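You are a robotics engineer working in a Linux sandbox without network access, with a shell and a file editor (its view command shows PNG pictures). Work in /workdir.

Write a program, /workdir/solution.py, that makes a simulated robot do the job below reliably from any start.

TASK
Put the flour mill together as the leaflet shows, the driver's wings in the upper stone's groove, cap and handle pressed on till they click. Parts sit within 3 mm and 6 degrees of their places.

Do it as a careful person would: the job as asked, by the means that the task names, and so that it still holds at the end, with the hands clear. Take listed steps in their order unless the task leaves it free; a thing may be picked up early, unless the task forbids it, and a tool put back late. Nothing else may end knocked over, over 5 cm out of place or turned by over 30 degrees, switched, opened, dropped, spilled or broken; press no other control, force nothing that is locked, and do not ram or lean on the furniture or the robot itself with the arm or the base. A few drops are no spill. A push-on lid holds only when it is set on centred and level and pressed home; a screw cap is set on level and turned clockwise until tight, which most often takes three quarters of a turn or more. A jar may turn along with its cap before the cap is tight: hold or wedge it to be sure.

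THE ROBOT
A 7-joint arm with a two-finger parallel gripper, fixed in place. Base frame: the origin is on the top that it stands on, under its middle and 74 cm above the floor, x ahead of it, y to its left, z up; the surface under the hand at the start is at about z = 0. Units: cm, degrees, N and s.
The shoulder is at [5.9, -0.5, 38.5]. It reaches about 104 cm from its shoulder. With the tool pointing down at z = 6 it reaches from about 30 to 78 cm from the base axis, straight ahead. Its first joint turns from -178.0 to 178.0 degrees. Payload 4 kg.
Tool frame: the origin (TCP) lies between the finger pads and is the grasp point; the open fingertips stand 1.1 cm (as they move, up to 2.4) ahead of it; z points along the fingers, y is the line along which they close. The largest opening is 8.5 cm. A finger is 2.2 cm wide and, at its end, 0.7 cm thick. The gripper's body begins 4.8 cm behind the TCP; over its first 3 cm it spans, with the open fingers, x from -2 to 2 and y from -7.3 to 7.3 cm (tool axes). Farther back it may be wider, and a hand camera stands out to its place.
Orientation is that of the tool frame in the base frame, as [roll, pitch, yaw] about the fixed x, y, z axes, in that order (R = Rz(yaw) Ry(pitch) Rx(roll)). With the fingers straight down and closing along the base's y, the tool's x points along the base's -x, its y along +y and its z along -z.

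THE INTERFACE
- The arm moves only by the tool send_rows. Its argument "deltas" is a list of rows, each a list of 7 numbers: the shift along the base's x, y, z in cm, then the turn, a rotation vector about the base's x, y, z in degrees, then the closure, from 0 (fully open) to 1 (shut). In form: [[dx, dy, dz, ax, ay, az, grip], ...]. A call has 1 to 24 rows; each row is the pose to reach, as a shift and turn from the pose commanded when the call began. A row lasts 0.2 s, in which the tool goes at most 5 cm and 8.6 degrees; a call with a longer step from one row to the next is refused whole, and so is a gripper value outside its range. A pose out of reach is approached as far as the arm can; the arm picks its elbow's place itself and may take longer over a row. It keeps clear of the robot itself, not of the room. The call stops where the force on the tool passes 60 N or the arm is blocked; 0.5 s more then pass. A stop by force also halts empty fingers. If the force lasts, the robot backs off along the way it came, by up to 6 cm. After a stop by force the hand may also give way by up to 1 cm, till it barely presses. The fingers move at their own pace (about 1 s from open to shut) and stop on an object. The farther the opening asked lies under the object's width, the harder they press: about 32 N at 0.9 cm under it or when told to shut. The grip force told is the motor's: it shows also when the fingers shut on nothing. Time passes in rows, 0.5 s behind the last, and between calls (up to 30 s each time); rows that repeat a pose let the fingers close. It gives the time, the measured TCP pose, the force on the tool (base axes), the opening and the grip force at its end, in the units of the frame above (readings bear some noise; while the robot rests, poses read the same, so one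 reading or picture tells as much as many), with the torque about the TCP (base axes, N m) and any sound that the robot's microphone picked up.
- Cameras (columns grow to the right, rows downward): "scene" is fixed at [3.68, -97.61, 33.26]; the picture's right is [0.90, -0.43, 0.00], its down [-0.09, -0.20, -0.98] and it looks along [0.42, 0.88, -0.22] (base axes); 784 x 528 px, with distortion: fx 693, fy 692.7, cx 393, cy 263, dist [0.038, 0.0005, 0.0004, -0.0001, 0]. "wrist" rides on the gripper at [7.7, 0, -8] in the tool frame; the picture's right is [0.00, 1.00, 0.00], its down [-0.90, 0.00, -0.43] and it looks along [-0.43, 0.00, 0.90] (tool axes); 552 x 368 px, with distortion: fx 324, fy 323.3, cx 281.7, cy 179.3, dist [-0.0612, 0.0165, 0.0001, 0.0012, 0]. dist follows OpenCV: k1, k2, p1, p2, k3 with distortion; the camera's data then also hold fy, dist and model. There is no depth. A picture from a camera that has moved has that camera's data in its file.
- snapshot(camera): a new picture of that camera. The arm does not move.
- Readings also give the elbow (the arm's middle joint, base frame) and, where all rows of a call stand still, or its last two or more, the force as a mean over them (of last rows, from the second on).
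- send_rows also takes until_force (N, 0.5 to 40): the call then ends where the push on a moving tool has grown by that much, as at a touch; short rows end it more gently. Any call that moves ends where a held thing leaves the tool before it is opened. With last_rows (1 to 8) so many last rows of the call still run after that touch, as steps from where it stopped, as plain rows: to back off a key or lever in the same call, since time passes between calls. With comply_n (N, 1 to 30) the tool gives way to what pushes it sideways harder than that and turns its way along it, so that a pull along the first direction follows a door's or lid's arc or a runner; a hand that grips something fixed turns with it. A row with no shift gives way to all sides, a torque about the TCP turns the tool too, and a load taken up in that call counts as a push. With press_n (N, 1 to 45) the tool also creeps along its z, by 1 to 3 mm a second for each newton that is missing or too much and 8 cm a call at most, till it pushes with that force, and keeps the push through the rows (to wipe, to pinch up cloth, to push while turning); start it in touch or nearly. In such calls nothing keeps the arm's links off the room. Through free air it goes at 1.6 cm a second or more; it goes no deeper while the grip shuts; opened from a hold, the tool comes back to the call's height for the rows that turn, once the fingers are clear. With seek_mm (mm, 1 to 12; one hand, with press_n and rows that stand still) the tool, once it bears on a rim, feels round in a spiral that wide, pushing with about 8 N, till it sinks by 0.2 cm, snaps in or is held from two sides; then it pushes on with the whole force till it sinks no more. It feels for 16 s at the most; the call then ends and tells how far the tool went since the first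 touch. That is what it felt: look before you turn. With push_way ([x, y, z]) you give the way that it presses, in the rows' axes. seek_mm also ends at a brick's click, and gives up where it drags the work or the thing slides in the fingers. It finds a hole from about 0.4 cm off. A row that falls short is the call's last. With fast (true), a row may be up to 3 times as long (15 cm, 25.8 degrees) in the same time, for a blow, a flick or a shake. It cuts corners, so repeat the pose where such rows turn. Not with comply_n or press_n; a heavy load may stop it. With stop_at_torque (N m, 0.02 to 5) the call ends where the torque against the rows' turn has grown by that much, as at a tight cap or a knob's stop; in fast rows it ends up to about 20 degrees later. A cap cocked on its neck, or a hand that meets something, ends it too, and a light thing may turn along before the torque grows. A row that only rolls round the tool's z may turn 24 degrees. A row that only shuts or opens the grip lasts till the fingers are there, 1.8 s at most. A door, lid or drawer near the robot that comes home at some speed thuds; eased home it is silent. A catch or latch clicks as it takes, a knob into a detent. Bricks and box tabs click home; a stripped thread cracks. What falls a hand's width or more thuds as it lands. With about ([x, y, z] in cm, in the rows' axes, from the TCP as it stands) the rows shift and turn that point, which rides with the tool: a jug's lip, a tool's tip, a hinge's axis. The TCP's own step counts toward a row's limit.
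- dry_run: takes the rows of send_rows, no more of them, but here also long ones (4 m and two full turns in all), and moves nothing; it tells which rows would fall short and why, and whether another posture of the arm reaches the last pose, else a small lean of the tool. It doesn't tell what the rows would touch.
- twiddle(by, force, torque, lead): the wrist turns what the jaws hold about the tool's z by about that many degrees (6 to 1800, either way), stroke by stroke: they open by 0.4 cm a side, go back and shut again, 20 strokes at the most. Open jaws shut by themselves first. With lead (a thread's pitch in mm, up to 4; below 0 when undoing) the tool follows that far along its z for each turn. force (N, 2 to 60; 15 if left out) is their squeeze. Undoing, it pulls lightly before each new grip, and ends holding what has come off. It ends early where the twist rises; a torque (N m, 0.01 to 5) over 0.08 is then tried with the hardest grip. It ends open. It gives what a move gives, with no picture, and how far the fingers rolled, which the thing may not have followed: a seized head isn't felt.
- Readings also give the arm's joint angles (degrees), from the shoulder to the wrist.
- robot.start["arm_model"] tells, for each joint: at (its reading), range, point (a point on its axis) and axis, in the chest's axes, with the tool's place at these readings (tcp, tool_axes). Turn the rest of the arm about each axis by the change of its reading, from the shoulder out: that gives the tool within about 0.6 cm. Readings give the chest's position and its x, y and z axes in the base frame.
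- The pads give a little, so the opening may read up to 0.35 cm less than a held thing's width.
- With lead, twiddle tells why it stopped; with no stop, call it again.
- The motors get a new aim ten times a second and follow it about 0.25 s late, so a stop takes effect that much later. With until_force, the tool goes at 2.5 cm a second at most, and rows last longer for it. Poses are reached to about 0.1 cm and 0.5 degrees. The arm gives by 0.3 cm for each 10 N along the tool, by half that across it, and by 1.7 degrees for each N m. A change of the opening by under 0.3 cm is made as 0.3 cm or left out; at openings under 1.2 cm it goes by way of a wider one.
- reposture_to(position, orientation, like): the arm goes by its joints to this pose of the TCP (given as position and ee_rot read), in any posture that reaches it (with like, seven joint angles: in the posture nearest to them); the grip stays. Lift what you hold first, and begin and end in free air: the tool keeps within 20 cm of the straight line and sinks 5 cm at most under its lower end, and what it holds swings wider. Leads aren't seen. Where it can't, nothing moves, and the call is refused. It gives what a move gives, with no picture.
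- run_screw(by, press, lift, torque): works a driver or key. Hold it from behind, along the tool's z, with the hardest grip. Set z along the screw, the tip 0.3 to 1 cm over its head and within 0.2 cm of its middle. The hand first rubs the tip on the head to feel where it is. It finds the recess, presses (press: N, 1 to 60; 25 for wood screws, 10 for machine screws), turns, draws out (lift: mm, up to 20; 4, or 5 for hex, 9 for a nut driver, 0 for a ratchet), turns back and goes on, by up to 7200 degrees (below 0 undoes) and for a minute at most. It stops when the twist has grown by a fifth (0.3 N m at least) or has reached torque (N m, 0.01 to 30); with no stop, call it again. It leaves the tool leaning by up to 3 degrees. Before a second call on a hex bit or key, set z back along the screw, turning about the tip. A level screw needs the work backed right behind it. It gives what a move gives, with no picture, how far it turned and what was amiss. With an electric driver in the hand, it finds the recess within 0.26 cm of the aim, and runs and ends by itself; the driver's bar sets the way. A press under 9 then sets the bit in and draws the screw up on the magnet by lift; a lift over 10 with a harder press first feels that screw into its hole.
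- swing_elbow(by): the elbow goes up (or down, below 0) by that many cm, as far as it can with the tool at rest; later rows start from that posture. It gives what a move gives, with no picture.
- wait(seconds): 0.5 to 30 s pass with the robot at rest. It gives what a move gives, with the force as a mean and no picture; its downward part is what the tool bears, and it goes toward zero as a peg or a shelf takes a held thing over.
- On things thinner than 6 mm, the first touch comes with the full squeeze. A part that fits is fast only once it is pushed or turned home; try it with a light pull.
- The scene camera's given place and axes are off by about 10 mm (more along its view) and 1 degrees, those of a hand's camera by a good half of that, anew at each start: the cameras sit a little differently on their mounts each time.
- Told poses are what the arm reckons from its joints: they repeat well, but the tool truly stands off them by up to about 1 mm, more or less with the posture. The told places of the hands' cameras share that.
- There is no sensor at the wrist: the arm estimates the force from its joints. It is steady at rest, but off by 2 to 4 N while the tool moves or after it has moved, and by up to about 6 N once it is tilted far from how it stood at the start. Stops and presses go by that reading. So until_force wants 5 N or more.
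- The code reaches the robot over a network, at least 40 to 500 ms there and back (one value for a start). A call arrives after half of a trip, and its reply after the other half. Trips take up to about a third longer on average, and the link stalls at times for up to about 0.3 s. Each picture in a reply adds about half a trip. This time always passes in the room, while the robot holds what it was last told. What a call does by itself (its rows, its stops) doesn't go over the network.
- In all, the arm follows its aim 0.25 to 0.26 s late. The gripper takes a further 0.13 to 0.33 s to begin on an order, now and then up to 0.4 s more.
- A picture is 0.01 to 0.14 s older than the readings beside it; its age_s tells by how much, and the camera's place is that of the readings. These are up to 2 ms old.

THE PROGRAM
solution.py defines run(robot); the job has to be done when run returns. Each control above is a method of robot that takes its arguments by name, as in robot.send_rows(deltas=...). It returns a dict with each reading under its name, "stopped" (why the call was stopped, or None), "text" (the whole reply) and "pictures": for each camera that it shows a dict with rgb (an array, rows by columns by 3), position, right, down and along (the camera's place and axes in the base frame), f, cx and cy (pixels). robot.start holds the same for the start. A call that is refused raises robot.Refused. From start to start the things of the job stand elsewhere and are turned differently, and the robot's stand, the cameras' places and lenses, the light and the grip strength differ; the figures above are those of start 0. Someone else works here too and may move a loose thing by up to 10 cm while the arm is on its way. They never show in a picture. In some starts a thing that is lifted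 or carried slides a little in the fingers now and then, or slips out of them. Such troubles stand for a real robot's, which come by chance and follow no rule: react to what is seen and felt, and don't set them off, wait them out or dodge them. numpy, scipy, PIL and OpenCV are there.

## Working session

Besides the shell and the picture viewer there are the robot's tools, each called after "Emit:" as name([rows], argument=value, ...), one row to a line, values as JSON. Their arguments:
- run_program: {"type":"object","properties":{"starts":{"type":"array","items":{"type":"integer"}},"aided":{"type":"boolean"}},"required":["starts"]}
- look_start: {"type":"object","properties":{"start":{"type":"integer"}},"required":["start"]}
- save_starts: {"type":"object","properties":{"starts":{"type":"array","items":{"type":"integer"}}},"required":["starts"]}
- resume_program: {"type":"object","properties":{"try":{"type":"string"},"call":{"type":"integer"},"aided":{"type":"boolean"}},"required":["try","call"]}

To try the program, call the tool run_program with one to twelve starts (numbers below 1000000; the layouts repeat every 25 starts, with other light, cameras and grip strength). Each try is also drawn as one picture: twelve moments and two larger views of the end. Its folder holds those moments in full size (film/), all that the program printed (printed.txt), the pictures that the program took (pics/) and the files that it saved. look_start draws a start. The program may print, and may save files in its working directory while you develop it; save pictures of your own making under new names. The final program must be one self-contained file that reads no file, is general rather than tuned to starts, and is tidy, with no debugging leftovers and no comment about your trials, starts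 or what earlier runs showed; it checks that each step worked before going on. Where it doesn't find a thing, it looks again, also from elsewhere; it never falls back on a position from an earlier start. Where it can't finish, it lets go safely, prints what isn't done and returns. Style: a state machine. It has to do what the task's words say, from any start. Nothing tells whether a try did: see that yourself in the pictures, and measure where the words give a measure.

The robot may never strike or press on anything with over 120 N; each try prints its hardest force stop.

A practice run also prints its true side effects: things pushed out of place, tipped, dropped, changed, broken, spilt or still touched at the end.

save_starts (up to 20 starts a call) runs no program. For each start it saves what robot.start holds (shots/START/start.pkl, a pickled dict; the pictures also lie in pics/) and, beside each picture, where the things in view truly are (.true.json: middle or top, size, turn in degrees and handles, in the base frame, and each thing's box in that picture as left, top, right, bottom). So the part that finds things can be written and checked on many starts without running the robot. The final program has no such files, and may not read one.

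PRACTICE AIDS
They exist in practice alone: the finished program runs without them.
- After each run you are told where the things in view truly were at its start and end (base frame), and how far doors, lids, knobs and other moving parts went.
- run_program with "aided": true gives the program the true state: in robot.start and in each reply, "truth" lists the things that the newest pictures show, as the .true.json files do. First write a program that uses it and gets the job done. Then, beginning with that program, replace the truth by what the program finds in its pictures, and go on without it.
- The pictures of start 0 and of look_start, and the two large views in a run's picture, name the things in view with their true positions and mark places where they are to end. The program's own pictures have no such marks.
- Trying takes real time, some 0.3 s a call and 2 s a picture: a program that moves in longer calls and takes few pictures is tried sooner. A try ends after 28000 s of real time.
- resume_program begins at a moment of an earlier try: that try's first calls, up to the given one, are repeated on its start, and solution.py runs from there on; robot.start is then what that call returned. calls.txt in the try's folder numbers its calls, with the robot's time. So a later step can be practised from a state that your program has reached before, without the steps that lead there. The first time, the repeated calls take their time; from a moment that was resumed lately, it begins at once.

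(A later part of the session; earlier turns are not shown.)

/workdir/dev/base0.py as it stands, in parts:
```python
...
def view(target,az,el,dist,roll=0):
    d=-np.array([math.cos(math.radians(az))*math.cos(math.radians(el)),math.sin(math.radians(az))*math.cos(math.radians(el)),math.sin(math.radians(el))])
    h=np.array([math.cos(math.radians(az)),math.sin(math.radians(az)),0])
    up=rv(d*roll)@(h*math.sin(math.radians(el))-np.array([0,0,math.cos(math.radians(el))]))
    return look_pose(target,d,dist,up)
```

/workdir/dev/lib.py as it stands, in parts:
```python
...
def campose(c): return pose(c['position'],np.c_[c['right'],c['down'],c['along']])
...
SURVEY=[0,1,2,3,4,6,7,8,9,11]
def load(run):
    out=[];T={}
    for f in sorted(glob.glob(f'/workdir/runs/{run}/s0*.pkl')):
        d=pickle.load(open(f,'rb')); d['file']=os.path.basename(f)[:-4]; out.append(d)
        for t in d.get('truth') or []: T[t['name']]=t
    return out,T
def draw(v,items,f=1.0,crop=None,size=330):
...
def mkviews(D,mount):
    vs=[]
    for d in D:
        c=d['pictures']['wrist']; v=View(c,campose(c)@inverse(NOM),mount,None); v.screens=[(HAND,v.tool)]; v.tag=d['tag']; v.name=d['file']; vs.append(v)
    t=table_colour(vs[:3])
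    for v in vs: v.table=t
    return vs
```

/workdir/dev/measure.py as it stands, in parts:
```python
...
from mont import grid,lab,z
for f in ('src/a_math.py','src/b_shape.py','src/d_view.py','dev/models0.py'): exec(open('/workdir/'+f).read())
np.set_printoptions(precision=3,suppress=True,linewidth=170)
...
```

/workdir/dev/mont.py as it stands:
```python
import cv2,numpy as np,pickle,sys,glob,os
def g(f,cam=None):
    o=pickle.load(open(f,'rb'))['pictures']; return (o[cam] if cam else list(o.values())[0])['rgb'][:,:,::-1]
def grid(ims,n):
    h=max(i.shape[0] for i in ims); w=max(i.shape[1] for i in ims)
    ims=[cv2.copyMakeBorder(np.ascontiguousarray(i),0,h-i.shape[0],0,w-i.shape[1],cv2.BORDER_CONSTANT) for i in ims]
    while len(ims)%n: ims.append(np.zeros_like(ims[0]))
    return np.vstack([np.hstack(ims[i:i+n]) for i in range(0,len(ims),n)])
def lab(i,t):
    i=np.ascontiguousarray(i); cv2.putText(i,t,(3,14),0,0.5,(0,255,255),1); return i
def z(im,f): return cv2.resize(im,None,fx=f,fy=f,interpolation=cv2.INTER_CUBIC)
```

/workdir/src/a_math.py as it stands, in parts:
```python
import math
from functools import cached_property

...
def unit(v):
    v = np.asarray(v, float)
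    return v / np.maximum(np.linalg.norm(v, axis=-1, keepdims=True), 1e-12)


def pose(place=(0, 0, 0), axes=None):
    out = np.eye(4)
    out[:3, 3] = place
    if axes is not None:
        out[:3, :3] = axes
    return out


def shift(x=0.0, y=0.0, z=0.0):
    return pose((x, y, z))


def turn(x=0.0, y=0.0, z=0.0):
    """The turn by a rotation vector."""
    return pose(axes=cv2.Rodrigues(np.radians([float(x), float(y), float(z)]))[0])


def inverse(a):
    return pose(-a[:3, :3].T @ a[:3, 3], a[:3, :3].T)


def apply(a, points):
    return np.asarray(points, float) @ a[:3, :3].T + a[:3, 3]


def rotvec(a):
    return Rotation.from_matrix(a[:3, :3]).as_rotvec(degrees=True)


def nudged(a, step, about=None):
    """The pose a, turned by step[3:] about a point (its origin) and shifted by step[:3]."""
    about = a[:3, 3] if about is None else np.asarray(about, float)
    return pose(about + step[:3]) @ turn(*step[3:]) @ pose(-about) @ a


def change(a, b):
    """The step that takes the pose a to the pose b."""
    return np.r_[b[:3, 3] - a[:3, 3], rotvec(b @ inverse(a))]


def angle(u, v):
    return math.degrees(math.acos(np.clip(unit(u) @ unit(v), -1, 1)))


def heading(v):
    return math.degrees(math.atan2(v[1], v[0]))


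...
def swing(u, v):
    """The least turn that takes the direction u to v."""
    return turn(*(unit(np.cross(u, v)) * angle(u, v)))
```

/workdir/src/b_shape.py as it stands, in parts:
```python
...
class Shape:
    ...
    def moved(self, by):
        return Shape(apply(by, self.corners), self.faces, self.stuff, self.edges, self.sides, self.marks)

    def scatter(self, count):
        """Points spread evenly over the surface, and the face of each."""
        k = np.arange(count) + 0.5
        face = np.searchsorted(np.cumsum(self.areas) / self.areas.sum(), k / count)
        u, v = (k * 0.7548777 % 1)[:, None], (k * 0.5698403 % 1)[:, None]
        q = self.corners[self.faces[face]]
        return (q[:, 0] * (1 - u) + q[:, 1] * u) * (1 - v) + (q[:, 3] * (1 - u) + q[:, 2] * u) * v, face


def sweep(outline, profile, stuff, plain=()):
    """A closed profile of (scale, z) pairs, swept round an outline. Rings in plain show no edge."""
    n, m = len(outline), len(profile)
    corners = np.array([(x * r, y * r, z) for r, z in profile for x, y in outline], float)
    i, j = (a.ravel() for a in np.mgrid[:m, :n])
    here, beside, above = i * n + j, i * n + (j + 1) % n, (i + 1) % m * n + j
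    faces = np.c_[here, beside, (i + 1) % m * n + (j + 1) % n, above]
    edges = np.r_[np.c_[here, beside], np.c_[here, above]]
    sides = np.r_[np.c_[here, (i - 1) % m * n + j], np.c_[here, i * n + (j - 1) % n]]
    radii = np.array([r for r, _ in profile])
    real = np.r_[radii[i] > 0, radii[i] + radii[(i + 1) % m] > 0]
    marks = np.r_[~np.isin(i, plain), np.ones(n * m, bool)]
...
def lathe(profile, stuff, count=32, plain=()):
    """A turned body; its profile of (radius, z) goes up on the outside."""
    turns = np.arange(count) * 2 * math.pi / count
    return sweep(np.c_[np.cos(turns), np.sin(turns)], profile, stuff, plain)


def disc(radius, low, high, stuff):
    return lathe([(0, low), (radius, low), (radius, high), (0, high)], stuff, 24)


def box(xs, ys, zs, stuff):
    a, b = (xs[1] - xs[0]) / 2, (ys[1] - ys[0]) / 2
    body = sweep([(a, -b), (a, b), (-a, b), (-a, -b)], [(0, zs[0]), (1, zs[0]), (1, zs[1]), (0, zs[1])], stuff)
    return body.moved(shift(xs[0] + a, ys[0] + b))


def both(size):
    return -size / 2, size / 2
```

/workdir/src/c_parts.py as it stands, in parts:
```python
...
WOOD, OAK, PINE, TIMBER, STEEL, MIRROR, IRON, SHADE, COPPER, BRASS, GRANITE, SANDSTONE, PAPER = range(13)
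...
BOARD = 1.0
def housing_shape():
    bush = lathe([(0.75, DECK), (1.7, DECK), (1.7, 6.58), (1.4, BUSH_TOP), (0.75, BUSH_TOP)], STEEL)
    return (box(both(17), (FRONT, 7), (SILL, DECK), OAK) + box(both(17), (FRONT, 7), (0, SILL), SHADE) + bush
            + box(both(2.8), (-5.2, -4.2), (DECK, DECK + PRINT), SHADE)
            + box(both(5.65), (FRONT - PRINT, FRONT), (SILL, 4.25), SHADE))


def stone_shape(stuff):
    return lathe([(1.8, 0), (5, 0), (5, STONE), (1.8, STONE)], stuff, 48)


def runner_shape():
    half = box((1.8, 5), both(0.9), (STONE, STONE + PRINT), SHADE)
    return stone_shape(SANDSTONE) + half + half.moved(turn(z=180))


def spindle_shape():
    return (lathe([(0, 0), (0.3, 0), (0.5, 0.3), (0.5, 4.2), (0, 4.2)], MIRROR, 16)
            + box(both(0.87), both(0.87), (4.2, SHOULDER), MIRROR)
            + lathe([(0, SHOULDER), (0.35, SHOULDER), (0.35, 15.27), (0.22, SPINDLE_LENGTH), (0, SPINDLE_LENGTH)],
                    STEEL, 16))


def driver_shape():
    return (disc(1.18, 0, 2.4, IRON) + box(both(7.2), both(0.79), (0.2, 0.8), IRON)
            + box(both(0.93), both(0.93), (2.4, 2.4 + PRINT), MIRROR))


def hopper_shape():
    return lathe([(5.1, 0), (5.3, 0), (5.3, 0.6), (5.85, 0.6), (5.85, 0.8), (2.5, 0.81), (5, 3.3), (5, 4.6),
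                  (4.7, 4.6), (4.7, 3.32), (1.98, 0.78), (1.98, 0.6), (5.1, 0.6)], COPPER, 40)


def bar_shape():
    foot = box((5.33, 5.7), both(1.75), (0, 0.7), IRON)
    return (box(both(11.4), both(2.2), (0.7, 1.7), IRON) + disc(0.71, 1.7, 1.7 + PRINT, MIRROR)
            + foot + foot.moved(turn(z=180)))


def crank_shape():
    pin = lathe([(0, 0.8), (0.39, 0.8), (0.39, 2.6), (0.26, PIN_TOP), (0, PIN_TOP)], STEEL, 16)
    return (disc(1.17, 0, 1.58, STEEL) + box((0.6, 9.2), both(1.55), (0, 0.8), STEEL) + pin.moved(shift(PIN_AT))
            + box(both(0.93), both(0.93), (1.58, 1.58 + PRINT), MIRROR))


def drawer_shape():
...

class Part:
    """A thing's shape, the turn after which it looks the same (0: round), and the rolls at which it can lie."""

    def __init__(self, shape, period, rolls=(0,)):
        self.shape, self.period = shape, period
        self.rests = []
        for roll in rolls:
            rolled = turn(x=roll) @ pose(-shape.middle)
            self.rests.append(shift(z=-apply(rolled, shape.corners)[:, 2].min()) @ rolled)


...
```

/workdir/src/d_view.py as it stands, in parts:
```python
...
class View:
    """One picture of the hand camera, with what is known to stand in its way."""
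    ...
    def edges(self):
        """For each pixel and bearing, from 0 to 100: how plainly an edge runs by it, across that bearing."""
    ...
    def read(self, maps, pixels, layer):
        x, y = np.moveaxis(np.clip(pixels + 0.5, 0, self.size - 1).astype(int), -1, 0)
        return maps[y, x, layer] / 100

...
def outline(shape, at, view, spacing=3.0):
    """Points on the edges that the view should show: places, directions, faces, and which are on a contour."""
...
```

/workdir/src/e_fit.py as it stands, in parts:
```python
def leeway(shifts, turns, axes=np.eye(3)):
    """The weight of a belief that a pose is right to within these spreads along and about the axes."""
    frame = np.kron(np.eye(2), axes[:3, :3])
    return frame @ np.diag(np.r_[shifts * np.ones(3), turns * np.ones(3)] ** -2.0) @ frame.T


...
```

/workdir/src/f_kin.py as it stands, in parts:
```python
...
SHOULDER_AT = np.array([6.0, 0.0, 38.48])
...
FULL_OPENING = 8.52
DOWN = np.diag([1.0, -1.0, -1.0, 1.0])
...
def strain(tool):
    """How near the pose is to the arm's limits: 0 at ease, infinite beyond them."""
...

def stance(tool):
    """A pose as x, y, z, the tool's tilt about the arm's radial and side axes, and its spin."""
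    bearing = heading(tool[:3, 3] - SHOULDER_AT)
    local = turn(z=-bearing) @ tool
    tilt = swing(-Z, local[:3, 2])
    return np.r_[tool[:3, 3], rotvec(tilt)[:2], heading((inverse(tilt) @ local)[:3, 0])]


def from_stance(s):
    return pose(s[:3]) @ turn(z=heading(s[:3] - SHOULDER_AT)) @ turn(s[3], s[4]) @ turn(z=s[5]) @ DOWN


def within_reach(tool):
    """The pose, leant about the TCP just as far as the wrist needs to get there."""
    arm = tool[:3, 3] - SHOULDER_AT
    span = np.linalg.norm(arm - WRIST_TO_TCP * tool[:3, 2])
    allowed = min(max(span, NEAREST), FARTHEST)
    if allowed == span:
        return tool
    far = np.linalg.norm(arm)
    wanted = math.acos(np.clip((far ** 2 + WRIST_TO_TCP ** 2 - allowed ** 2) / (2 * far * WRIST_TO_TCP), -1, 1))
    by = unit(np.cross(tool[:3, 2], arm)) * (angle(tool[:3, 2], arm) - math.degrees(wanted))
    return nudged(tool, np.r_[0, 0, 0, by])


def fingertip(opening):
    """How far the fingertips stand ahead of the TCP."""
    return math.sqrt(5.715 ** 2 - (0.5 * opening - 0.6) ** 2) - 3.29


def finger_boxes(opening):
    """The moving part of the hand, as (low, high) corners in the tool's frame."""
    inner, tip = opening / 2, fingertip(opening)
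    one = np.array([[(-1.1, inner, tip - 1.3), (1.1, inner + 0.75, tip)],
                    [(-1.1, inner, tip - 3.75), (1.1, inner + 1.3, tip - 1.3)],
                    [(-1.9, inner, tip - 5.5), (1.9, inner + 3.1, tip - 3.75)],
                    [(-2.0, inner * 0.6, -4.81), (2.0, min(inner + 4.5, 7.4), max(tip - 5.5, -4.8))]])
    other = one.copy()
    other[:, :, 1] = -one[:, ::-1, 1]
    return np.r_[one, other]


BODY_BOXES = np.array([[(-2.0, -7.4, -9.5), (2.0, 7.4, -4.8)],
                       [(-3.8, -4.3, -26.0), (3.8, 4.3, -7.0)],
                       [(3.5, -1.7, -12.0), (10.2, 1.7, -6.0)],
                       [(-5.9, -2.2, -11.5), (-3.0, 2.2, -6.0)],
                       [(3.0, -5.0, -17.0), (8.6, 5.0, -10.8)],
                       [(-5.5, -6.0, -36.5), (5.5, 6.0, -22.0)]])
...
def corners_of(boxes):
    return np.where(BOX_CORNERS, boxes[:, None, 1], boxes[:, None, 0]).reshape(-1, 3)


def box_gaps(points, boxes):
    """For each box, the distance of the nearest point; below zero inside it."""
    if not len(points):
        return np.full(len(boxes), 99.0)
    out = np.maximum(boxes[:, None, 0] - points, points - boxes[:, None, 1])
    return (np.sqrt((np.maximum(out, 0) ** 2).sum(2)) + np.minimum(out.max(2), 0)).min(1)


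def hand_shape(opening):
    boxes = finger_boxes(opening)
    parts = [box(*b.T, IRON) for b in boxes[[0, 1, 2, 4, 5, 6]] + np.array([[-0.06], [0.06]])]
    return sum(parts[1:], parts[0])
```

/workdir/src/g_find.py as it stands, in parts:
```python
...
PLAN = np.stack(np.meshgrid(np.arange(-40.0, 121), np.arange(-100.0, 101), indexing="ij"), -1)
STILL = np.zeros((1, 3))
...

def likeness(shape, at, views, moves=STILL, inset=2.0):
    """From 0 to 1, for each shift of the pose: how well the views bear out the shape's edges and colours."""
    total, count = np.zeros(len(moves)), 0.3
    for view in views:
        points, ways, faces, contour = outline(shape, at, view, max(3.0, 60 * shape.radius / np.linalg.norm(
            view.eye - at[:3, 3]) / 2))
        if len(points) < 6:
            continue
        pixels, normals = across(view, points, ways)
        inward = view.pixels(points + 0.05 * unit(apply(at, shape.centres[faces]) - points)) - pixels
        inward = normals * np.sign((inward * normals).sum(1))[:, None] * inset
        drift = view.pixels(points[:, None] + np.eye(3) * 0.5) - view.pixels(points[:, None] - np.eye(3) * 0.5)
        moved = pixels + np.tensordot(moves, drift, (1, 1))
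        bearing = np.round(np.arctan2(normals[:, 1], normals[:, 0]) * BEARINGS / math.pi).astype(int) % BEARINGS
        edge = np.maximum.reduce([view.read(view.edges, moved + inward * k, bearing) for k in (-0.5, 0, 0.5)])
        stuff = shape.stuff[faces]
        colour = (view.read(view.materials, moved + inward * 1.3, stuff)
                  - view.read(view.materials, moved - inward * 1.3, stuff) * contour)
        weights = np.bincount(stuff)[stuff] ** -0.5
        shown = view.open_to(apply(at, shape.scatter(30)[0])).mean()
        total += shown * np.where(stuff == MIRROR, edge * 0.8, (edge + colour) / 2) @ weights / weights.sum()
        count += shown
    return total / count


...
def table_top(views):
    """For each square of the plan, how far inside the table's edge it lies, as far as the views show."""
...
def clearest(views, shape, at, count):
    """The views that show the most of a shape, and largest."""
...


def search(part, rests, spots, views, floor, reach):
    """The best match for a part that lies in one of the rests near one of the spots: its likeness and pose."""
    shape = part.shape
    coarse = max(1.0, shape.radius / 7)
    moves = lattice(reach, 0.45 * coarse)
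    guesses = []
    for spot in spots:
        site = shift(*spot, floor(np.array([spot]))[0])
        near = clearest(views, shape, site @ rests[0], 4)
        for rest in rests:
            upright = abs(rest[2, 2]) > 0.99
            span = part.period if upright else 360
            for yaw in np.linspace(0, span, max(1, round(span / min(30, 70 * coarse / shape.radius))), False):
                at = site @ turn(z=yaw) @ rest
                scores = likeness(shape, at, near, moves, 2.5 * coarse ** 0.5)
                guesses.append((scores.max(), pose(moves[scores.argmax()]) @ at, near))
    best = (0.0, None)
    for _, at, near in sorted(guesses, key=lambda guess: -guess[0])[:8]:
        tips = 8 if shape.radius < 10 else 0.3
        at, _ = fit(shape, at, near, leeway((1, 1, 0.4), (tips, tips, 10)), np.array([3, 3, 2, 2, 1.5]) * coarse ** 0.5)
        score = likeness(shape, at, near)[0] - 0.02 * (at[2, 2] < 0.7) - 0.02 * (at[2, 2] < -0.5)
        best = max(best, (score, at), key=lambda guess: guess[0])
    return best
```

View /workdir/tmp/m.png

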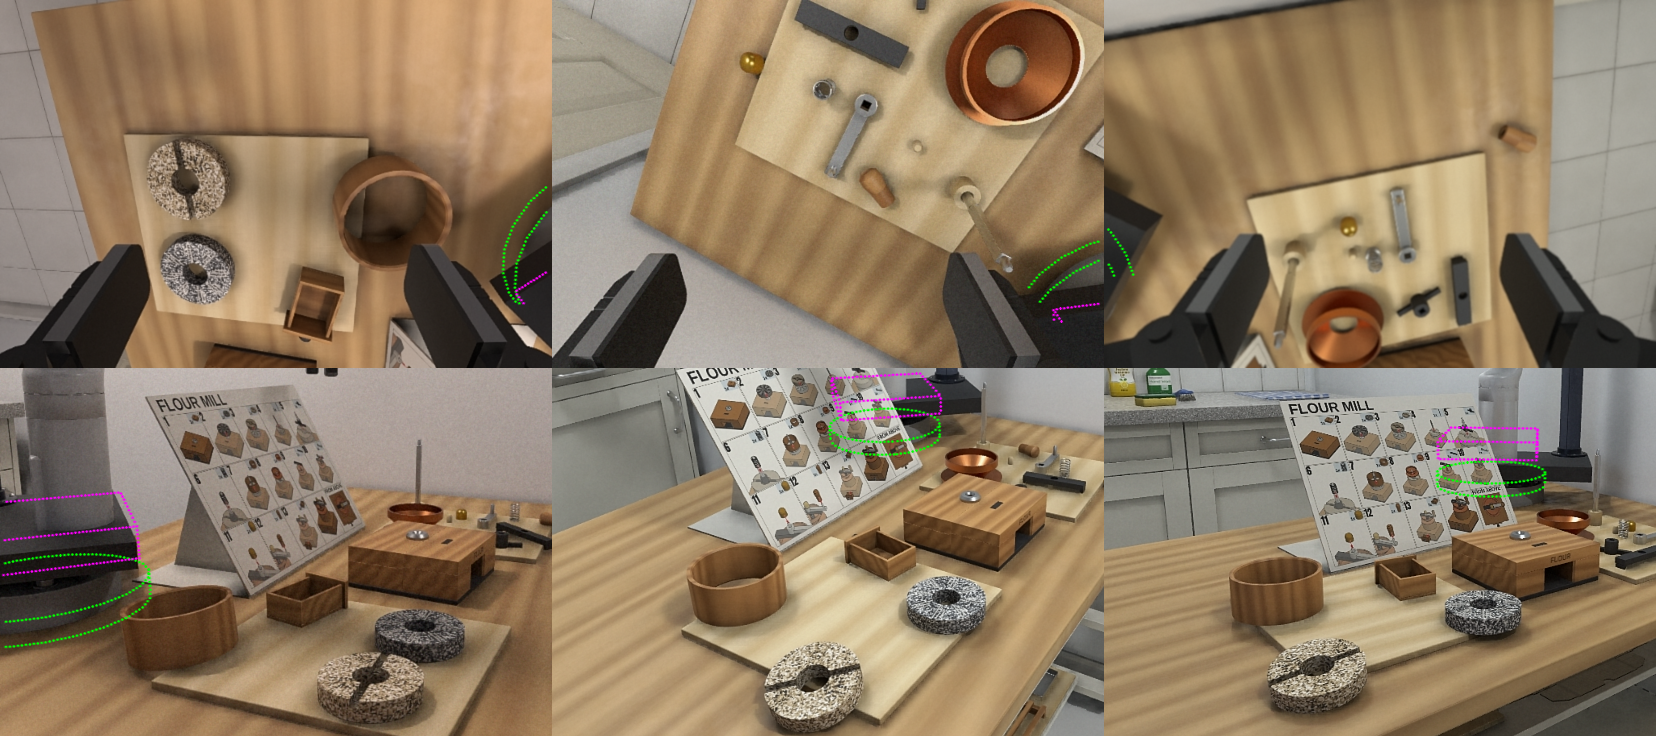

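```bash
cd /workdir/dev && cat > t9.py <<'E'
from lib import *
C=pickle.load(open('../tmp/cal.pkl','rb'))
def ray(v,u,w): return v.eye,unit(v.camera[:3,:3]@np.r_[(np.array([u,w])-v.centre)/v.focal,1])
def tri(R):
    A=sum(np.eye(3)-np.outer(d,d) for _,d in R); b=sum((np.eye(3)-np.outer(d,d))@e for e,d in R); return np.linalg.solve(A,b)
def sc(s):
    c=pickle.load(open(f'../shots/{s}/start.pkl','rb'))['pictures']['scene']; return View(c,campose(c),np.eye(4),None)
D,T=load('009_start4'); vs=mkviews(D,C[4][0]); it=(disc(13,0,3,IRON),np.eye(4))
w=sorted(vs,key=lambda v:-len(outline(*it,v)[0]))[0]
print(tri([ray(w,57,215),ray(sc(4),486,219),ray(sc(3),431,150)]), sc(4).eye, sc(3).eye)
for s,u,r in((4,465,215),(3,395,142)):
    e,d=ray(sc(s),u,r); print(e+d*(8.5-e[2])/d[2])
items=[(disc(11.5,0,4,IRON),np.eye(4)),(box((-11,11),(-11,22),(4.5,8.5),IRON),np.eye(4)),(disc(2.5,8.5,70,IRON),shift(-4,19))]
ims=[]
for s in (3,4,6,11):
    ims.append(draw(sc(s),items)[0:300,200:700])
for s in (4,11):
    D,T=load(f'009_start{s}'); vs=mkviews(D,C[s][0])
    best=sorted(vs,key=lambda v:-len(outline(*items[1],v)[0]))[:1]
    ims+=[draw(v,items) for v in best]
cv2.imwrite('../tmp/m.png',grid(ims,3))
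E
python t9.py
```

```text
[12.12 22.39 10.55] [155.3   11.91  35.32] [143.41 -21.19  48.63]
[ 4.82 18.49  8.5 ]
[-16.28  19.47   8.5 ]
```

View /workdir/tmp/m.png

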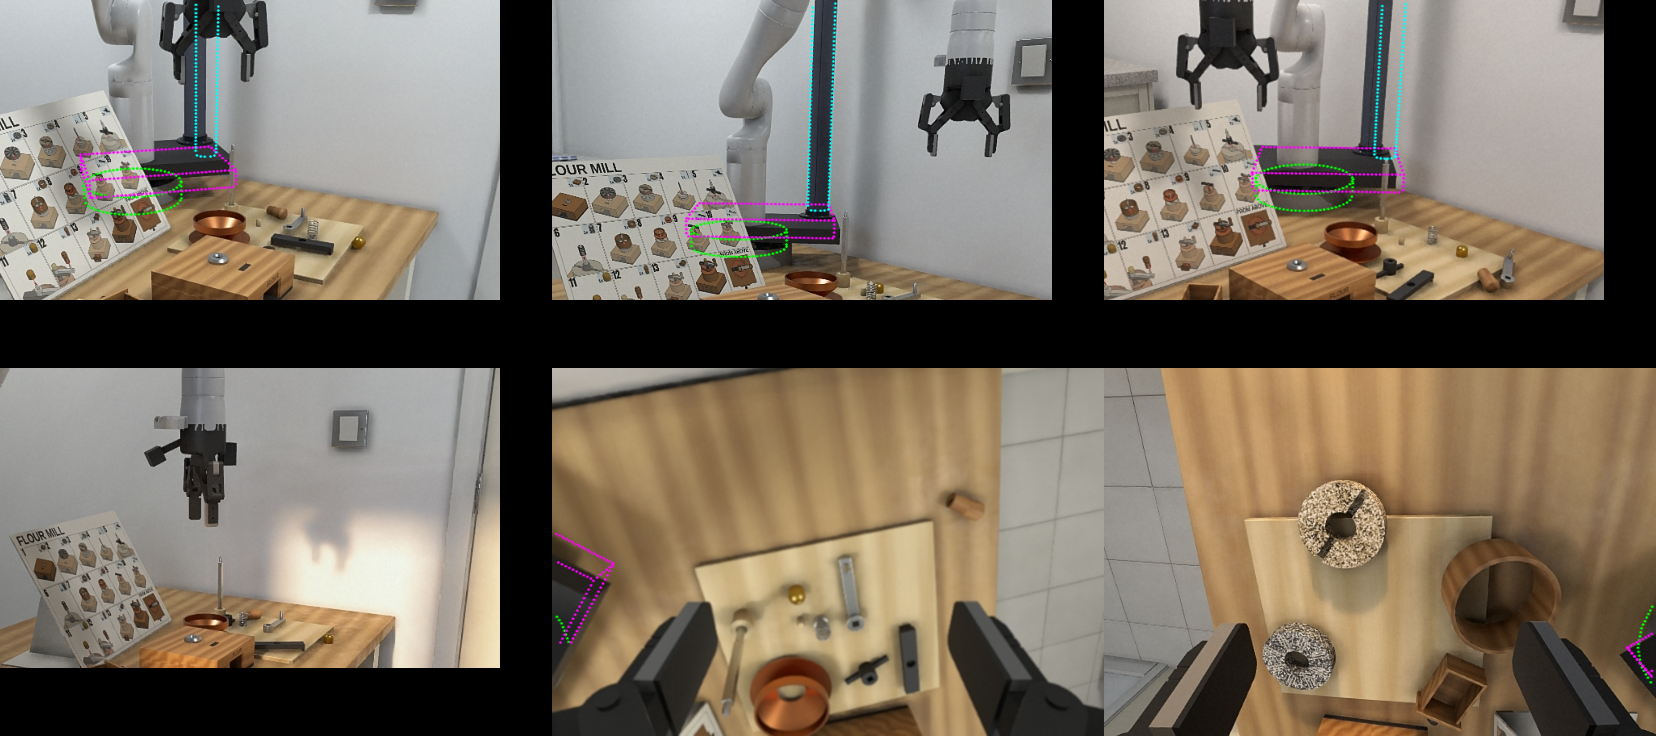

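```bash
cd /workdir
python - <<'E'
s=open('src/b_shape.py').read()
s=s.replace('''        return (q[:, 0] * (1 - u) + q[:, 1] * u) * (1 - v) + (q[:, 3] * (1 - u) + q[:, 2] * u) * v, face
''','''        return (q[:, 0] * (1 - u) + q[:, 1] * u) * (1 - v) + (q[:, 3] * (1 - u) + q[:, 2] * u) * v

    @cached_property
    def specks(self):
        return self.scatter(30)

    @cached_property
    def cloud(self):
        """Points on the surface and the edges, close enough to keep a finger out."""
        spacing = max(0.3, math.sqrt(self.areas.sum() / 1500))
        rims = [np.linspace(a, b, 2 + int(np.linalg.norm(b - a) / spacing))
                for a, b in self.corners[self.edges[self.sharp]]]
        return np.unique(np.vstack([self.scatter(int(self.areas.sum() / spacing ** 2))] + rims).round(2), axis=0)
''').replace('"""Points spread evenly over the surface, and the face of each."""','"""Points spread evenly over the surface."""')
open('src/b_shape.py','w').write(s)
s=open('src/g_find.py').read()
s=s.replace("shape.scatter(30)[0]","shape.specks")
open('src/g_find.py','w').write(s)

s=open('src/c_parts.py').read()
i=s.index('class Part:')
s=s[:i]+'''def cap_shape():
    return lathe([(0, 0), (1.09, 0), (1.09, 1.35), (0.99, 1.66), (0.57, 2), (0, 2)], BRASS, plain=(2, 3, 4))


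def handle_shape():
    return lathe([(0, 0), (1, 0), (1.1, 2.12), (1.3, 3.4), (1.2, 4.2), (0.74, 4.6), (0, 4.6)], WOOD, plain=(2, 3, 4, 5))


def leaflet_shape():
    sheet = box(both(42), (0, 0.3), (0, 30.2), PAPER).moved(shift(0, -9.4, 0.4) @ turn(x=-30))
    return sheet + box(both(42), both(19.3), (0, 0.3), PAPER)


def pinch(centre, width, about=0, cost=0.0):
    """A place for the pads: they close along y through the centre, turned about the part's axis."""
    return turn(z=about) @ pose(centre), width, cost


class Part:
    """A thing's shape, the turn after which it looks the same (0: round), and the rolls at which it can lie."""

    def __init__(self, shape, period, rolls=(0,), pinches=()):
        self.shape, self.period, self.pinches = shape, period, pinches
        self.turns = [turn(z=yaw) for yaw in range(0, 360, period or 15)]
        self.rests = []
        for roll in rolls:
            rolled = turn(x=roll) @ pose(-shape.middle)
            self.rests.append(shift(z=-apply(rolled, shape.corners)[:, 2].min()) @ rolled)


PARTS = {
    "housing": Part(housing_shape(), 360),
    "bed stone": Part(stone_shape(GRANITE), 0, (0,), [pinch((0, 3.21, 1.8), 3.58)]),
    "runner stone": Part(runner_shape(), 180, (0,), [pinch((0, 3.21, 1.7), 3.58, about, abs(about) / 100)
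                                                     for about in range(-45, 46, 15)]),
    "spindle": Part(spindle_shape(), 90, (0, 90), [pinch((0, 0, 12.4), 0.87), pinch((0, 0, 9), 0.87, cost=1)]),
    "driver": Part(driver_shape(), 180, (0, 90, 180), [pinch((0, 0, 1.9), 2.36, about, abs(about) / 100)
                                                       for about in range(-45, 46, 15)]),
    "spring": Part(lathe([(0.86, 0), (1.04, 0), (1.04, 3.15), (0.86, 3.15)], STEEL, 24), 0, (0, 90),
                   [pinch((0, 0, 2.2), 2.08)]),
    "hoop": Part(lathe([(5.39, 0), (5.85, 0), (5.85, 5.4), (5.39, 5.4)], WOOD, 48), 0, (0, 90),
                 [pinch((0, 5.56, 5.2), 0.58)]),
    "hopper": Part(hopper_shape(), 0, (0, 103, 180), [pinch((0, 4.78, 4.35), 0.44)]),
    "bar": Part(bar_shape(), 180, (0, 90, 180), [pinch((0, 0, 1.5), 2.2), pinch((2.5, 0, 1.5), 2.2, cost=1)]),
    "crank": Part(crank_shape(), 360, (0, 90, -90, 140, -140),
                  [pinch((2.9, 0, 0.8), 1.55)]
                  + [pinch((0, 0, 1.3), 2.34, about, 1 + abs(about) / 100) for about in range(-45, 46, 15)]),
    "cap": Part(cap_shape(), 0, (0, 90, 180), [pinch((0, 0, 1.2), 2.18)]),
    "handle": Part(handle_shape(), 0, (0, 85, 180), [pinch((0, 0, 3.2), 2.6)]),
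    "drawer": Part(drawer_shape(), 360, (0, 180), [(shift(0, 1.45, 2.2) @ turn(z=90), 5.6, 0.0)]),
    "board": Part(box(both(28), both(30), (0, BOARD), PINE), 180),
    "leaflet": Part(leaflet_shape(), 360),
}

# A board carries a socket, in which the spindle stands, and a peg.
SOCKET_AT = shift(6, 11, BOARD)
FITTINGS = (lathe([(0.6, 0), (1.3, 0), (1.3, 2.8), (0.6, 2.8)], MIRROR, 24)
            + disc(0.45, 0, 1.5, MIRROR).moved(shift(-2, -7)))
ROBOT_STAND = (box(both(24), (-12, 22.5), (0, 10), IRON) + disc(4, 10, 80, IRON).moved(shift(-3, 17.5))
               + disc(7, 10, 45, IRON).moved(shift(2)))
'''
open('src/c_parts.py','w').write(s)

s=open('src/f_kin.py').read()
a=s.index('def stance'); b=s.index('def within_reach')
s=s[:a]+'''def stance(tool):
    """A pose as its bearing, radius and height, the tool's tilt about the radial and side axes, and its spin."""
    arm = tool[:3, 3] - SHOULDER_AT
    local = turn(z=-heading(arm)) @ tool
    tilt = swing(-Z, local[:3, 2])
    return np.r_[heading(arm), math.hypot(*arm[:2]), tool[2, 3], rotvec(tilt)[:2],
                 heading((inverse(tilt) @ local)[:3, 0])]


def from_stance(s):
    return shift(*SHOULDER_AT[:2]) @ turn(z=s[0]) @ shift(s[1], 0, s[2]) @ turn(s[3], s[4]) @ turn(z=s[5]) @ DOWN


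'''+s[b:]
s=s.replace('''def finger_boxes(opening):''','''@lru_cache(256)
def finger_boxes(opening):''')
open('src/f_kin.py','w').write(s)
s=open('src/a_math.py').read()
s=s.replace("import cached_property","import cached_property, lru_cache")
s+='''

def between(a, b, share):
    return nudged(a, change(a, b) * share)


def raised(a, height):
    return shift(z=height) @ a
'''
s=s.replace("\n\n\n\n\ndef between","\n\n\ndef between").replace("\n\n\n\ndef between","\n\n\ndef between")
open('src/a_math.py','w').write(s)
E
cat > src/h_world.py <<'E'


# ----------------------------------------------------------------------------
# What is known to be where, and how much room that leaves the hand
# ----------------------------------------------------------------------------

ROOMY = 3.0


class World:
    def __init__(self):
        self.shapes = {name: part.shape for name, part in PARTS.items()}
        self.shapes.update(stand=ROBOT_STAND, fittings=FITTINGS)
        self.at = {"stand": np.eye(4)}
        self.boards = []
        self.table = np.zeros(PLAN.shape[:2])
        self.unseen_below = 27.0

    def things(self, *without):
        return [(self.shapes[name], at) for name, at in self.at.items() if name not in without]

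    def cloud(self, *without):
        return np.vstack([apply(at, shape.cloud) for shape, at in self.things(*without)])

    def floor(self, points, margin=0.0):
        """The height of the table or board under each point."""
        height = np.zeros(len(points))
        for board in self.boards:
            local = (points[:, :2] - board[:2, 3]) @ board[:2, :2]
            height[(np.abs(local) < np.array([14, 15]) + margin).all(1)] = BOARD
        return height

    def height_over_floor(self, points):
        return (points[:, 2] - np.maximum(self.floor(points, 0.4), self.unseen_below)).min()

    def free_plan(self, *without):
        """For each square of the plan, how far it is from the things and from the table's edge."""
        free = (self.table > 0).astype(np.uint8)
        for shape, at in self.things(*without):
            squares = np.round(apply(at, shape.corners)[:, 1::-1] - PLAN[0, 0, ::-1]).astype(np.int32)
            cv2.fillConvexPoly(free, cv2.convexHull(squares), 0)
        return cv2.distanceTransform(free, cv2.DIST_L2, 3)

    def gap(self, frame, boxes, cloud):
        """How near boxes that ride with a frame come to the floor or to a cloud of points."""
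        return min(cloud_gap(frame, boxes, cloud), self.height_over_floor(apply(frame, corners_of(boxes))))

    def room(self, tool, opening, cloud, held=None):
        """The least gap that the hand, and a thing held at a pose in the tool's frame, leave."""
        gaps = [self.gap(tool, finger_boxes(opening), cloud), self.gap(tool, BODY_BOXES, cloud) - 0.2]
        if held:
            shape, in_hand = held
            gaps.append(self.gap(tool @ in_hand, np.array([[shape.corners.min(0), shape.corners.max(0)]]), cloud))
        return min(gaps)
E
python - <<'E'
s=open('/workdir/src/f_kin.py').read()
a=s.index('def box_gaps'); b=s.index('def hand_shape')
s=s[:a]+'''def cloud_gap(frame, boxes, cloud, most=3.0):
    """How near boxes that ride with a frame come to a cloud of points; below zero where they take one in."""
    local = (cloud - frame[:3, 3]) @ frame[:3, :3]
    for axis in (2, 0, 1):
        along = local[:, axis]
        local = local[(along > boxes[:, 0, axis].min() - most) & (along < boxes[:, 1, axis].max() + most)]
    x, y, z = (np.maximum(boxes[:, 0, axis, None] - along, along - boxes[:, 1, axis, None])
               for axis, along in enumerate(local.T))
    inside = np.maximum(np.maximum(x, y), z).min(initial=most)
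    if inside <= 0:
        return inside
    return math.sqrt((np.maximum(x, 0) ** 2 + np.maximum(y, 0) ** 2 + np.maximum(z, 0) ** 2).min(initial=most ** 2))


'''+s[b:]
open('/workdir/src/f_kin.py','w').write(s)
E
sed -i '/^ROOMY = 3.0$/,+2d' src/h_world.py; head -12 src/h_world.py
```

```text
# ----------------------------------------------------------------------------
# What is known to be where, and how much room that leaves the hand
# ----------------------------------------------------------------------------

class World:
    def __init__(self):
        self.shapes = {name: part.shape for name, part in PARTS.items()}
        self.shapes.update(stand=ROBOT_STAND, fittings=FITTINGS)
        self.at = {"stand": np.eye(4)}
        self.boards = []
```

```bash
cd /workdir && cat > src/i_plan.py <<'E'


# ----------------------------------------------------------------------------
# Planning grips, viewpoints and routes
# ----------------------------------------------------------------------------

Grip = namedtuple("Grip", "cost tool width centre")
Hold = namedtuple("Hold", "cost at tool opening")
NO_HOLD = Hold(math.inf, None, None, None)
REGRIP = 7.0


@lru_cache(None)
def grips_of(part):
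    """The ways to hold a part. Each tool pose is in the part's frame."""
    grips = []
    for frame, width, cost in part.pinches:
        for tilt, side in product(range(-180, 180, 10), (0, 180)):
            for depth, shallow in ((1.2, 0.0), (0.9, 0.15), (0.6, 0.6), (0.35, 1.5)):
                tool = frame @ turn(y=tilt) @ turn(z=side) @ DOWN @ shift(z=depth - fingertip(width))
                hand = np.r_[finger_boxes(width + 0.6), BODY_BOXES]
                if cloud_gap(tool, hand, part.shape.cloud) > 0.02:
                    grips.append(Grip(cost + shallow, tool, width, frame[:3, 3]))
    return grips


def effort(tool):
    tilt = angle(tool[:3, 2], -Z)
    return math.inf if tilt > 72 else strain(tool) + (tilt / 40) ** 2


def way_up(tool):
    """Upward, in the plane of the pads."""
    return unit(Z - tool[:3, 1] * tool[2, 1])


def best_hold(world, part, grip, poses, cloud, rise):
    """The best way to use a grip on a part at one of several poses, coming and going from above."""
    best = NO_HOLD
    for cost, k in sorted((effort(at @ grip.tool), k) for k, at in enumerate(poses)):
        if cost >= best.cost:
            break
        at, tool = poses[k], poses[k] @ grip.tool
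        above = [pose(way_up(tool) * height) @ tool for height in np.arange(0, rise + 2, 2.0)]
        shut = world.room(tool, grip.width, cloud)
        if shut < 0.05 or abs(tool[2, 1]) > 0.7 or math.isinf(strain(above[-1])):
            continue
        around = np.vstack([cloud, apply(at, part.shape.cloud)])
        for slack in (2.0, 1.3, 0.8):
            opening, gap = min(grip.width + slack, FULL_OPENING), shut
            for stage in above:
                gap = min(gap, world.room(stage, opening, around)) if gap >= 0.05 else gap
            total = cost + (max(0.7 - gap, 0) / 0.35) ** 2
            if gap >= 0.05 and total < best.cost:
                best = Hold(total, at, tool, opening)
            if gap >= 0.7:
                break
    return best


class Site:
    """A place where a part lies or is to be put. Its holds are worked out as they are asked for."""

    def __init__(self, world, part, at, cloud, rise=5.0):
        self.world, self.part, self.at, self.rise = world, part, at, rise
        self.cloud = cloud[np.linalg.norm(cloud - at[:3, 3], axis=1) < 48]
        self.poses = [at @ same for same in part.turns]
        self.holds = {}
        self.least = np.array([min(effort(p @ grip.tool) for p in self.poses) for grip in grips_of(part)])

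    def hold(self, k):
        if k not in self.holds:
            self.holds[k] = best_hold(self.world, self.part, grips_of(self.part)[k], self.poses, self.cloud, self.rise)
        return self.holds[k]


def best_move(source, target, shunned=(), limit=math.inf):
    """The cheapest grip that serves at both sites: its cost, the grip and the two holds."""
    grips = grips_of(source.part)
    extra = np.array([grip.cost + sum(2.0 * (angle(grip.tool[:3, 2], old.tool[:3, 2]) < 15
                                             and angle(grip.tool[:3, 0], old.tool[:3, 0]) < 15) for old in shunned)
                      for grip in grips])
    least = source.least + target.least + extra
    best = (limit, None, None, None)
    for k in np.argsort(least):
        if least[k] >= best[0]:
            break
        if source.hold(k).cost + target.least[k] + extra[k] < best[0]:
            total = source.hold(k).cost + target.hold(k).cost + extra[k]
            if total < best[0]:
                best = (total, grips[k], source.hold(k), target.hold(k))
    return best


def parking_place(world, name, near):
    """A clear, flat place within easy reach."""
    squares = PLAN.reshape(-1, 2)
    size = PARTS[name].shape.radius + 1.5
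    level = world.floor(squares, size) == world.floor(squares, -size)
    free = world.free_plan(name).ravel()
    worth = (np.minimum(free, size + 8) - 0.4 * np.abs(np.linalg.norm(squares - SHOULDER_AT[:2], axis=1) - 48)
             - 0.05 * np.linalg.norm(squares - near[:2], axis=1) - 99 * (free < size) - 99 * ~level)
    spot = squares[worth.argmax()]
    return shift(*spot, world.floor(spot[None])[0])


def plan_move(world, name, seat, rise, shunned):
    """The next move of a part toward its seat, by way of a regrip if need be: grip, holds, and if it is the last."""
    part, cloud = PARTS[name], world.cloud(name)
    source, target = Site(world, part, world.at[name], cloud), Site(world, part, seat, cloud, rise)
    cost, *move = best_move(source, target, shunned)
    last = True
    if cost > REGRIP + 2:
        place = parking_place(world, name, source.at[:3, 3])
        steady = [rest for rest in part.rests[:3] if rest[2, 2] > -0.5 and (name != "spindle" or rest[2, 2] < 0.5)]
        stops = [Site(world, part, place @ turn(z=yaw) @ rest, cloud) for rest in steady
                 for yaw in range(0, 360 if rest[2, 2] < 0.5 else part.period or 1, 45)]
        onward = np.array([best_move(stop, target)[0] + REGRIP for stop in stops])
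        for k in np.flatnonzero(np.isinf(onward)):
            onward[k] = min([best_move(stops[k], stops[j])[0] + REGRIP + onward[j] for j in np.argsort(onward)[:2]])
        for k in np.argsort(onward):
            if onward[k] < cost:
                first, *option = best_move(source, stops[k], shunned, cost - onward[k])
                if option[0] is not None:
                    cost, move, last = first + onward[k], option, False
    return None if math.isinf(cost) else (*move, last)


def viewpoints(mount, target, distance, slant, others, spin):
    """Tool poses that aim the camera at a target, best first: at ease, at the slant, and unlike the other eyes."""
    options = []
    for lean, out, roll in product(range(-45, 46, 15), range(-60, 46, 15), range(-135, 136, 15)):
        if math.hypot(lean, out) <= 62:
            tool = turn(z=heading(target - SHOULDER_AT)) @ turn(lean, out) @ turn(z=roll) @ DOWN
            camera = tool @ mount
            tool[:3, 3] = target - camera[:3, 3] - camera[:3, 2] * distance
            alike = sum(max(0.0, 1 - angle(camera[:3, 2], target - eye) / 50) for eye in others)
            cost = (strain(tool) + ((angle(camera[:3, 2], -Z) - slant) / 15) ** 2 + 5 * alike
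                    + abs(roll - spin) / 250 + math.hypot(lean, out) / 50)
            if cost < 12:
                options.append((cost, tool))
    return sorted(options, key=lambda option: option[0])


def leg(a, b, bulge=0.0, pace=1.5):
    """Poses from one stance to another, starting and ending gently."""
    span = b - a
    length = math.hypot(math.radians(span[0]) * max(a[1], b[1]), abs(span[1]) + 2 * abs(bulge), span[2])
    turning = np.linalg.norm(span[3:5]) + abs(span[5]) + abs(span[0])
    count = math.ceil(1.6 * max(length / pace, turning / min(7.0, 4 * pace)))
    shares = (1 - np.cos(np.arange(1, count + 1) * math.pi / max(count, 1))) / 2
    return [within_reach(from_stance(a + span * s + np.array([0, bulge * math.sin(math.pi * s), 0, 0, 0, 0])))
            for s in shares]


def route(world, a, b, opening, cloud, held):
    """The lowest clear way between two stances: up, over and down, as (from, to, bulge) legs. None if there is none."""
    def clear(poses, need):
        return all(world.room(tool, opening, cloud, held) >= need(tool) and strain(tool) < math.inf
                   for tool in poses[::2] + poses[1::2])

    first, last = within_reach(from_stance(a)), within_reach(from_stance(b))
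    gaps = [min(world.room(tool, opening, cloud, held) - 0.15, 0.8) for tool in (first, last)]

    def in_passing(tool):
        return min(2.0, *(gap + 0.25 * np.linalg.norm(tool[:3, 3] - end[:3, 3]) for gap, end in zip(gaps, (first, last))))

    if clear(leg(a, b), in_passing):
        return [(a, b, 0.0)]
    for height in np.arange(min(a[2], b[2]) + 3, 58, 3.0):
        up, over = a.copy(), b.copy()
        up[2], over[2] = max(a[2], height), max(b[2], height)
        for bulge in (0.0, 7.0, -7.0):
            if (clear(leg(up, over, bulge), in_passing) and clear(leg(a, up), lambda tool: gaps[0])
                    and clear(leg(over, b), lambda tool: gaps[1])):
                return [(a, up, 0.0), (up, over, bulge), (over, b, 0.0)]
    return None
E
cat > src/j_arm.py <<'E'


# ----------------------------------------------------------------------------
# The arm
# ----------------------------------------------------------------------------

def camera_pose(picture):
    return pose(picture["position"], Rotation.from_matrix(
        np.c_[picture["right"], picture["down"], picture["along"]]).as_matrix())


class Arm:
    """Moves the robot and keeps its latest readings."""

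    def __init__(self, robot):
        self.robot = robot
        self.note(robot.start)
        self.closure = 0.0
        self.told_mount = inverse(self.tool) @ camera_pose(robot.start["pictures"]["wrist"])

    def note(self, reply):
        self.tool = pose(reply["position"], Rotation.from_euler("xyz", reply["ee_rot"], degrees=True).as_matrix())
        self.opening = reply["grip_width"]
        self.force = np.array(reply["contact_force"], float)
        self.joints = reply["joint angles"]
        self.elbow = np.array(reply["elbow"], float)
        self.stopped = reply.get("stopped")
        self.clicked = "click" in reply.get("text", "").lower()

    def stance(self):
        now = stance(self.tool)
        now[5] += 360 * round((self.joints[6] - now[5]) / 360)
        return now

    def follow(self, poses, **stops):
        """Goes through the poses, a row each. False if something stopped it."""
        rows, origin = [], self.tool
        for before, after in zip([self.tool] + poses, poses):
            step = change(before, after)
            count = math.ceil(max(np.linalg.norm(step[:3]) / 4.8, np.linalg.norm(step[3:]) / 8.2, 1))
            rows += [between(before, after, (k + 1) / count) for k in range(count)]
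        for first in range(0, len(rows), 24):
            batch = rows[first:first + 24]
            self.note(self.robot.send_rows(deltas=[[*map(float, change(origin, row)), self.closure] for row in batch],
                                           **stops))
            if self.stopped:
                return False
            origin = batch[-1]
        return True

    def line(self, goal, pace=1.5, **stops):
        """Goes straight to a pose, by pace cm a row."""
        step = change(self.tool, goal)
        count = math.ceil(max(np.linalg.norm(step[:3]) / pace, np.linalg.norm(step[3:]) / (4 * max(pace, 0.3)), 1))
        return self.follow([between(self.tool, goal, (k + 1) / count) for k in range(count)], **stops)

    def move_by(self, offset, pace=1.5, **stops):
        return self.line(within_reach(pose(offset) @ self.tool), pace, **stops)

    def open_to(self, opening):
        self.closure = float(np.clip(1 - opening / FULL_OPENING, 0, 1))
        self.follow([self.tool] * 3)

    def picture(self):
        """A picture from the hand, at rest."""
        self.note(self.robot.wait(seconds=0.5))
        picture = self.robot.snapshot(camera="wrist")["pictures"]["wrist"]
        self.tool = camera_pose(picture) @ inverse(self.told_mount)
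        return picture
E
python - <<'E'
s=open('/workdir/src/a_math.py').read()
s=s.replace("from functools import cached_property, lru_cache\n","from collections import namedtuple\nfrom functools import cached_property, lru_cache\nfrom itertools import product\n")
s=s.replace('''    return math.degrees(math.acos(np.clip(unit(u) @ unit(v), -1, 1)))''','''    return math.degrees(math.acos(max(-1.0, min(1.0, np.dot(u, v) / math.sqrt(np.dot(u, u) * np.dot(v, v) + 1e-24)))))''')
open('/workdir/src/a_math.py','w').write(s)
s=open('/workdir/src/g_find.py').read()
s=s.replace('''def likeness(shape, at, views, moves=STILL, inset=2.0):''','''def likeness(shape, at, views, moves=STILL, slack=0.0):''')
s=s.replace('''        points, ways, faces, contour = outline(shape, at, view, max(3.0, 60 * shape.radius / np.linalg.norm(
            view.eye - at[:3, 3]) / 2))
''','''        scale = view.focal[0] / np.linalg.norm(view.eye - apply(at, shape.middle))
        points, ways, faces, contour = outline(shape, at, view, max(3.0, scale * shape.radius / 11))
''')
s=s.replace('''[:, None] * inset
''','''[:, None]
''')
s=s.replace('''        edge = np.maximum.reduce([view.read(view.edges, moved + inward * k, bearing) for k in (-0.5, 0, 0.5)])
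''','''        blur = max(1.0, 0.6 * slack * scale)
        edge = np.maximum.reduce([view.read(view.edges, moved + inward * k, bearing)
                                  for k in np.linspace(-blur, blur, 3 if blur < 2.5 else 5)])
''')
s=s.replace("moved + inward * 1.3","moved + inward * (1.6 + blur)").replace("moved - inward * 1.3","moved - inward * (1.6 + blur)")
s=s.replace("moves, 2.5 * coarse ** 0.5)","moves, 0.3 * coarse)")
a=s.index("    best = (0.0, None)\n    for _, at, near in sorted")
s=s[:a]+'''    best = (0.0, None)
    for _, at, near in sorted(guesses, key=lambda guess: -guess[0])[:8]:
        if near:
            at = settle(shape, at, near, 0.45 * coarse)
            score = likeness(shape, at, near)[0] - 0.02 * (at[2, 2] < 0.7) - 0.02 * (at[2, 2] < -0.5)
            best = max(best, (score, at), key=lambda guess: guess[0])
    return best


def narrowing(doubt, view, point):
    """The spreads, in pixels, by which to draw in a pose that is in doubt by some cm."""
    widest = max(2.0, doubt * view.focal[0] / np.linalg.norm(view.eye - point))
    return np.geomspace(widest, 1.0, 5 + int(widest))


def settle(shape, at, views, doubt):
    """Fits a thing that lies loose, and may be tipped over a board's edge."""
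    tips = 10 if shape.radius < 10 else 0.3
    belief = leeway((2, 2, 0.5), (tips, tips, 15))
    return fit(shape, at, views, belief, narrowing(doubt, views[0], at[:3, 3]))[0]
'''
s=s.replace("near = clearest(views, shape, site @ rests[0], 4)","near = clearest(views, shape, site @ rests[0], 4 if shape.radius < 15 else 7)")
open('/workdir/src/g_find.py','w').write(s)
E
cat > dev/t10.py <<'E'
from lib import *
WW=pickle.load(open('../tmp/world.pkl','rb')); C=pickle.load(open('../tmp/cal.pkl','rb'))
SEATS={'bed stone':(shift(z=6.2),4),'runner stone':(shift(z=8.4),4),'spindle':(shift(z=4),8),'driver':(shift(z=9.6),11),'spring':(shift(z=12),9),'hoop':(shift(z=6.2),14),'hopper':(shift(z=11),10),'bar':(shift(z=14.9),6),'crank':(shift(z=16.6),4),'cap':(shift(z=18.2),3),'handle':(shift(8.2,0,17.4),4),'drawer':(shift(0,-12.4,0.8),4)}
for s in ([int(a) for a in sys.argv[1:]] or SURVEY):
    W=WW[s]; w=World(); w.unseen_below=0; w.boards=[W['board1'],W['board2']]
    D,T=load(f'009_start{s}'); vs=mkviews(D,C[s][0]); w.table=table_top([v for v in vs if v.tag!='cal'])
    for n in W:
        if n[:5]!='board': w.at[n]=W[n]
    w.at['fittings']=W['board1']@SOCKET_AT; line=[]
    for n,(seat,rise) in SEATS.items():
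        for hop in range(4):
            t=time.time(); m=plan_move(w,n,W['housing']@seat,rise,[])
            if m is None: line.append(f'{n} NONE'); break
            g,a,b,last=m
            line.append(f"{n[:6]}{'' if last else '>'} g{g.cost:.1f} {a.cost:.1f}/{b.cost:.1f} t{angle(a.tool[:3,2],-Z):.0f}/{angle(b.tool[:3,2],-Z):.0f} {time.time()-t:.0f}s")
            w.at[n]=b.at
            if last: break
        w.at[n]=W['housing']@seat
    print(s,' | '.join(line),flush=True)
E
cd dev && time python t10.py 0 1 3
```

```text
0 bed st g0.6 0.1/0.7 t1/0 5s | runner g0.6 0.1/0.1 t1/0 2s | spindl g0.0 0.0/0.0 t0/0 0s | driver g1.5 0.8/4.1 t30/30 3s | spring g0.1 0.5/0.9 t29/30 7s | hoop NONE | hopper g0.1 0.0/0.8 t0/0 7s | bar g0.6 0.5/0.2 t6/10 0s | crank g1.6 0.0/0.0 t1/0 1s | cap g0.6 0.1/0.1 t5/0 3s | handle g1.5 0.9/1.6 t31/50 1s | drawer g0.6 0.7/1.6 t10/10 0s
1 bed st g0.6 0.1/0.7 t1/0 5s | runner g0.6 0.1/0.1 t2/0 1s | spindl g0.0 0.0/0.0 t1/0 0s | driver g1.5 0.6/3.7 t30/30 3s | spring g0.0 0.0/1.5 t3/0 8s | hoop NONE | hopper g0.1 0.0/0.8 t1/0 7s | bar g0.6 0.5/0.0 t5/0 0s | crank NONE | cap g0.6 0.0/0.1 t1/0 3s | handle g0.0 0.0/0.1 t8/10 0s | drawer g0.6 0.8/1.6 t10/10 0s
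3 bed st g0.6 0.1/0.7 t2/0 4s | runner stone NONE | spindl g0.0 0.1/0.1 t11/10 0s | driver g1.8 0.6/3.7 t30/30 3s | spring g0.0 0.1/1.5 t9/10 8s | hoop NONE | hopper g0.1 0.1/1.0 t10/10 6s | bar g0.6 0.0/0.0 t1/0 0s | crank g1.6 0.2/0.3 t9/10 1s | cap g0.6 1.0/0.1 t27/0 3s | handle g1.5 0.5/3.6 t15/70 1s | drawer g0.6 0.4/1.6 t10/10 1s
real	1m52.708s
user	1m52.722s
sys	0m0.386s
```

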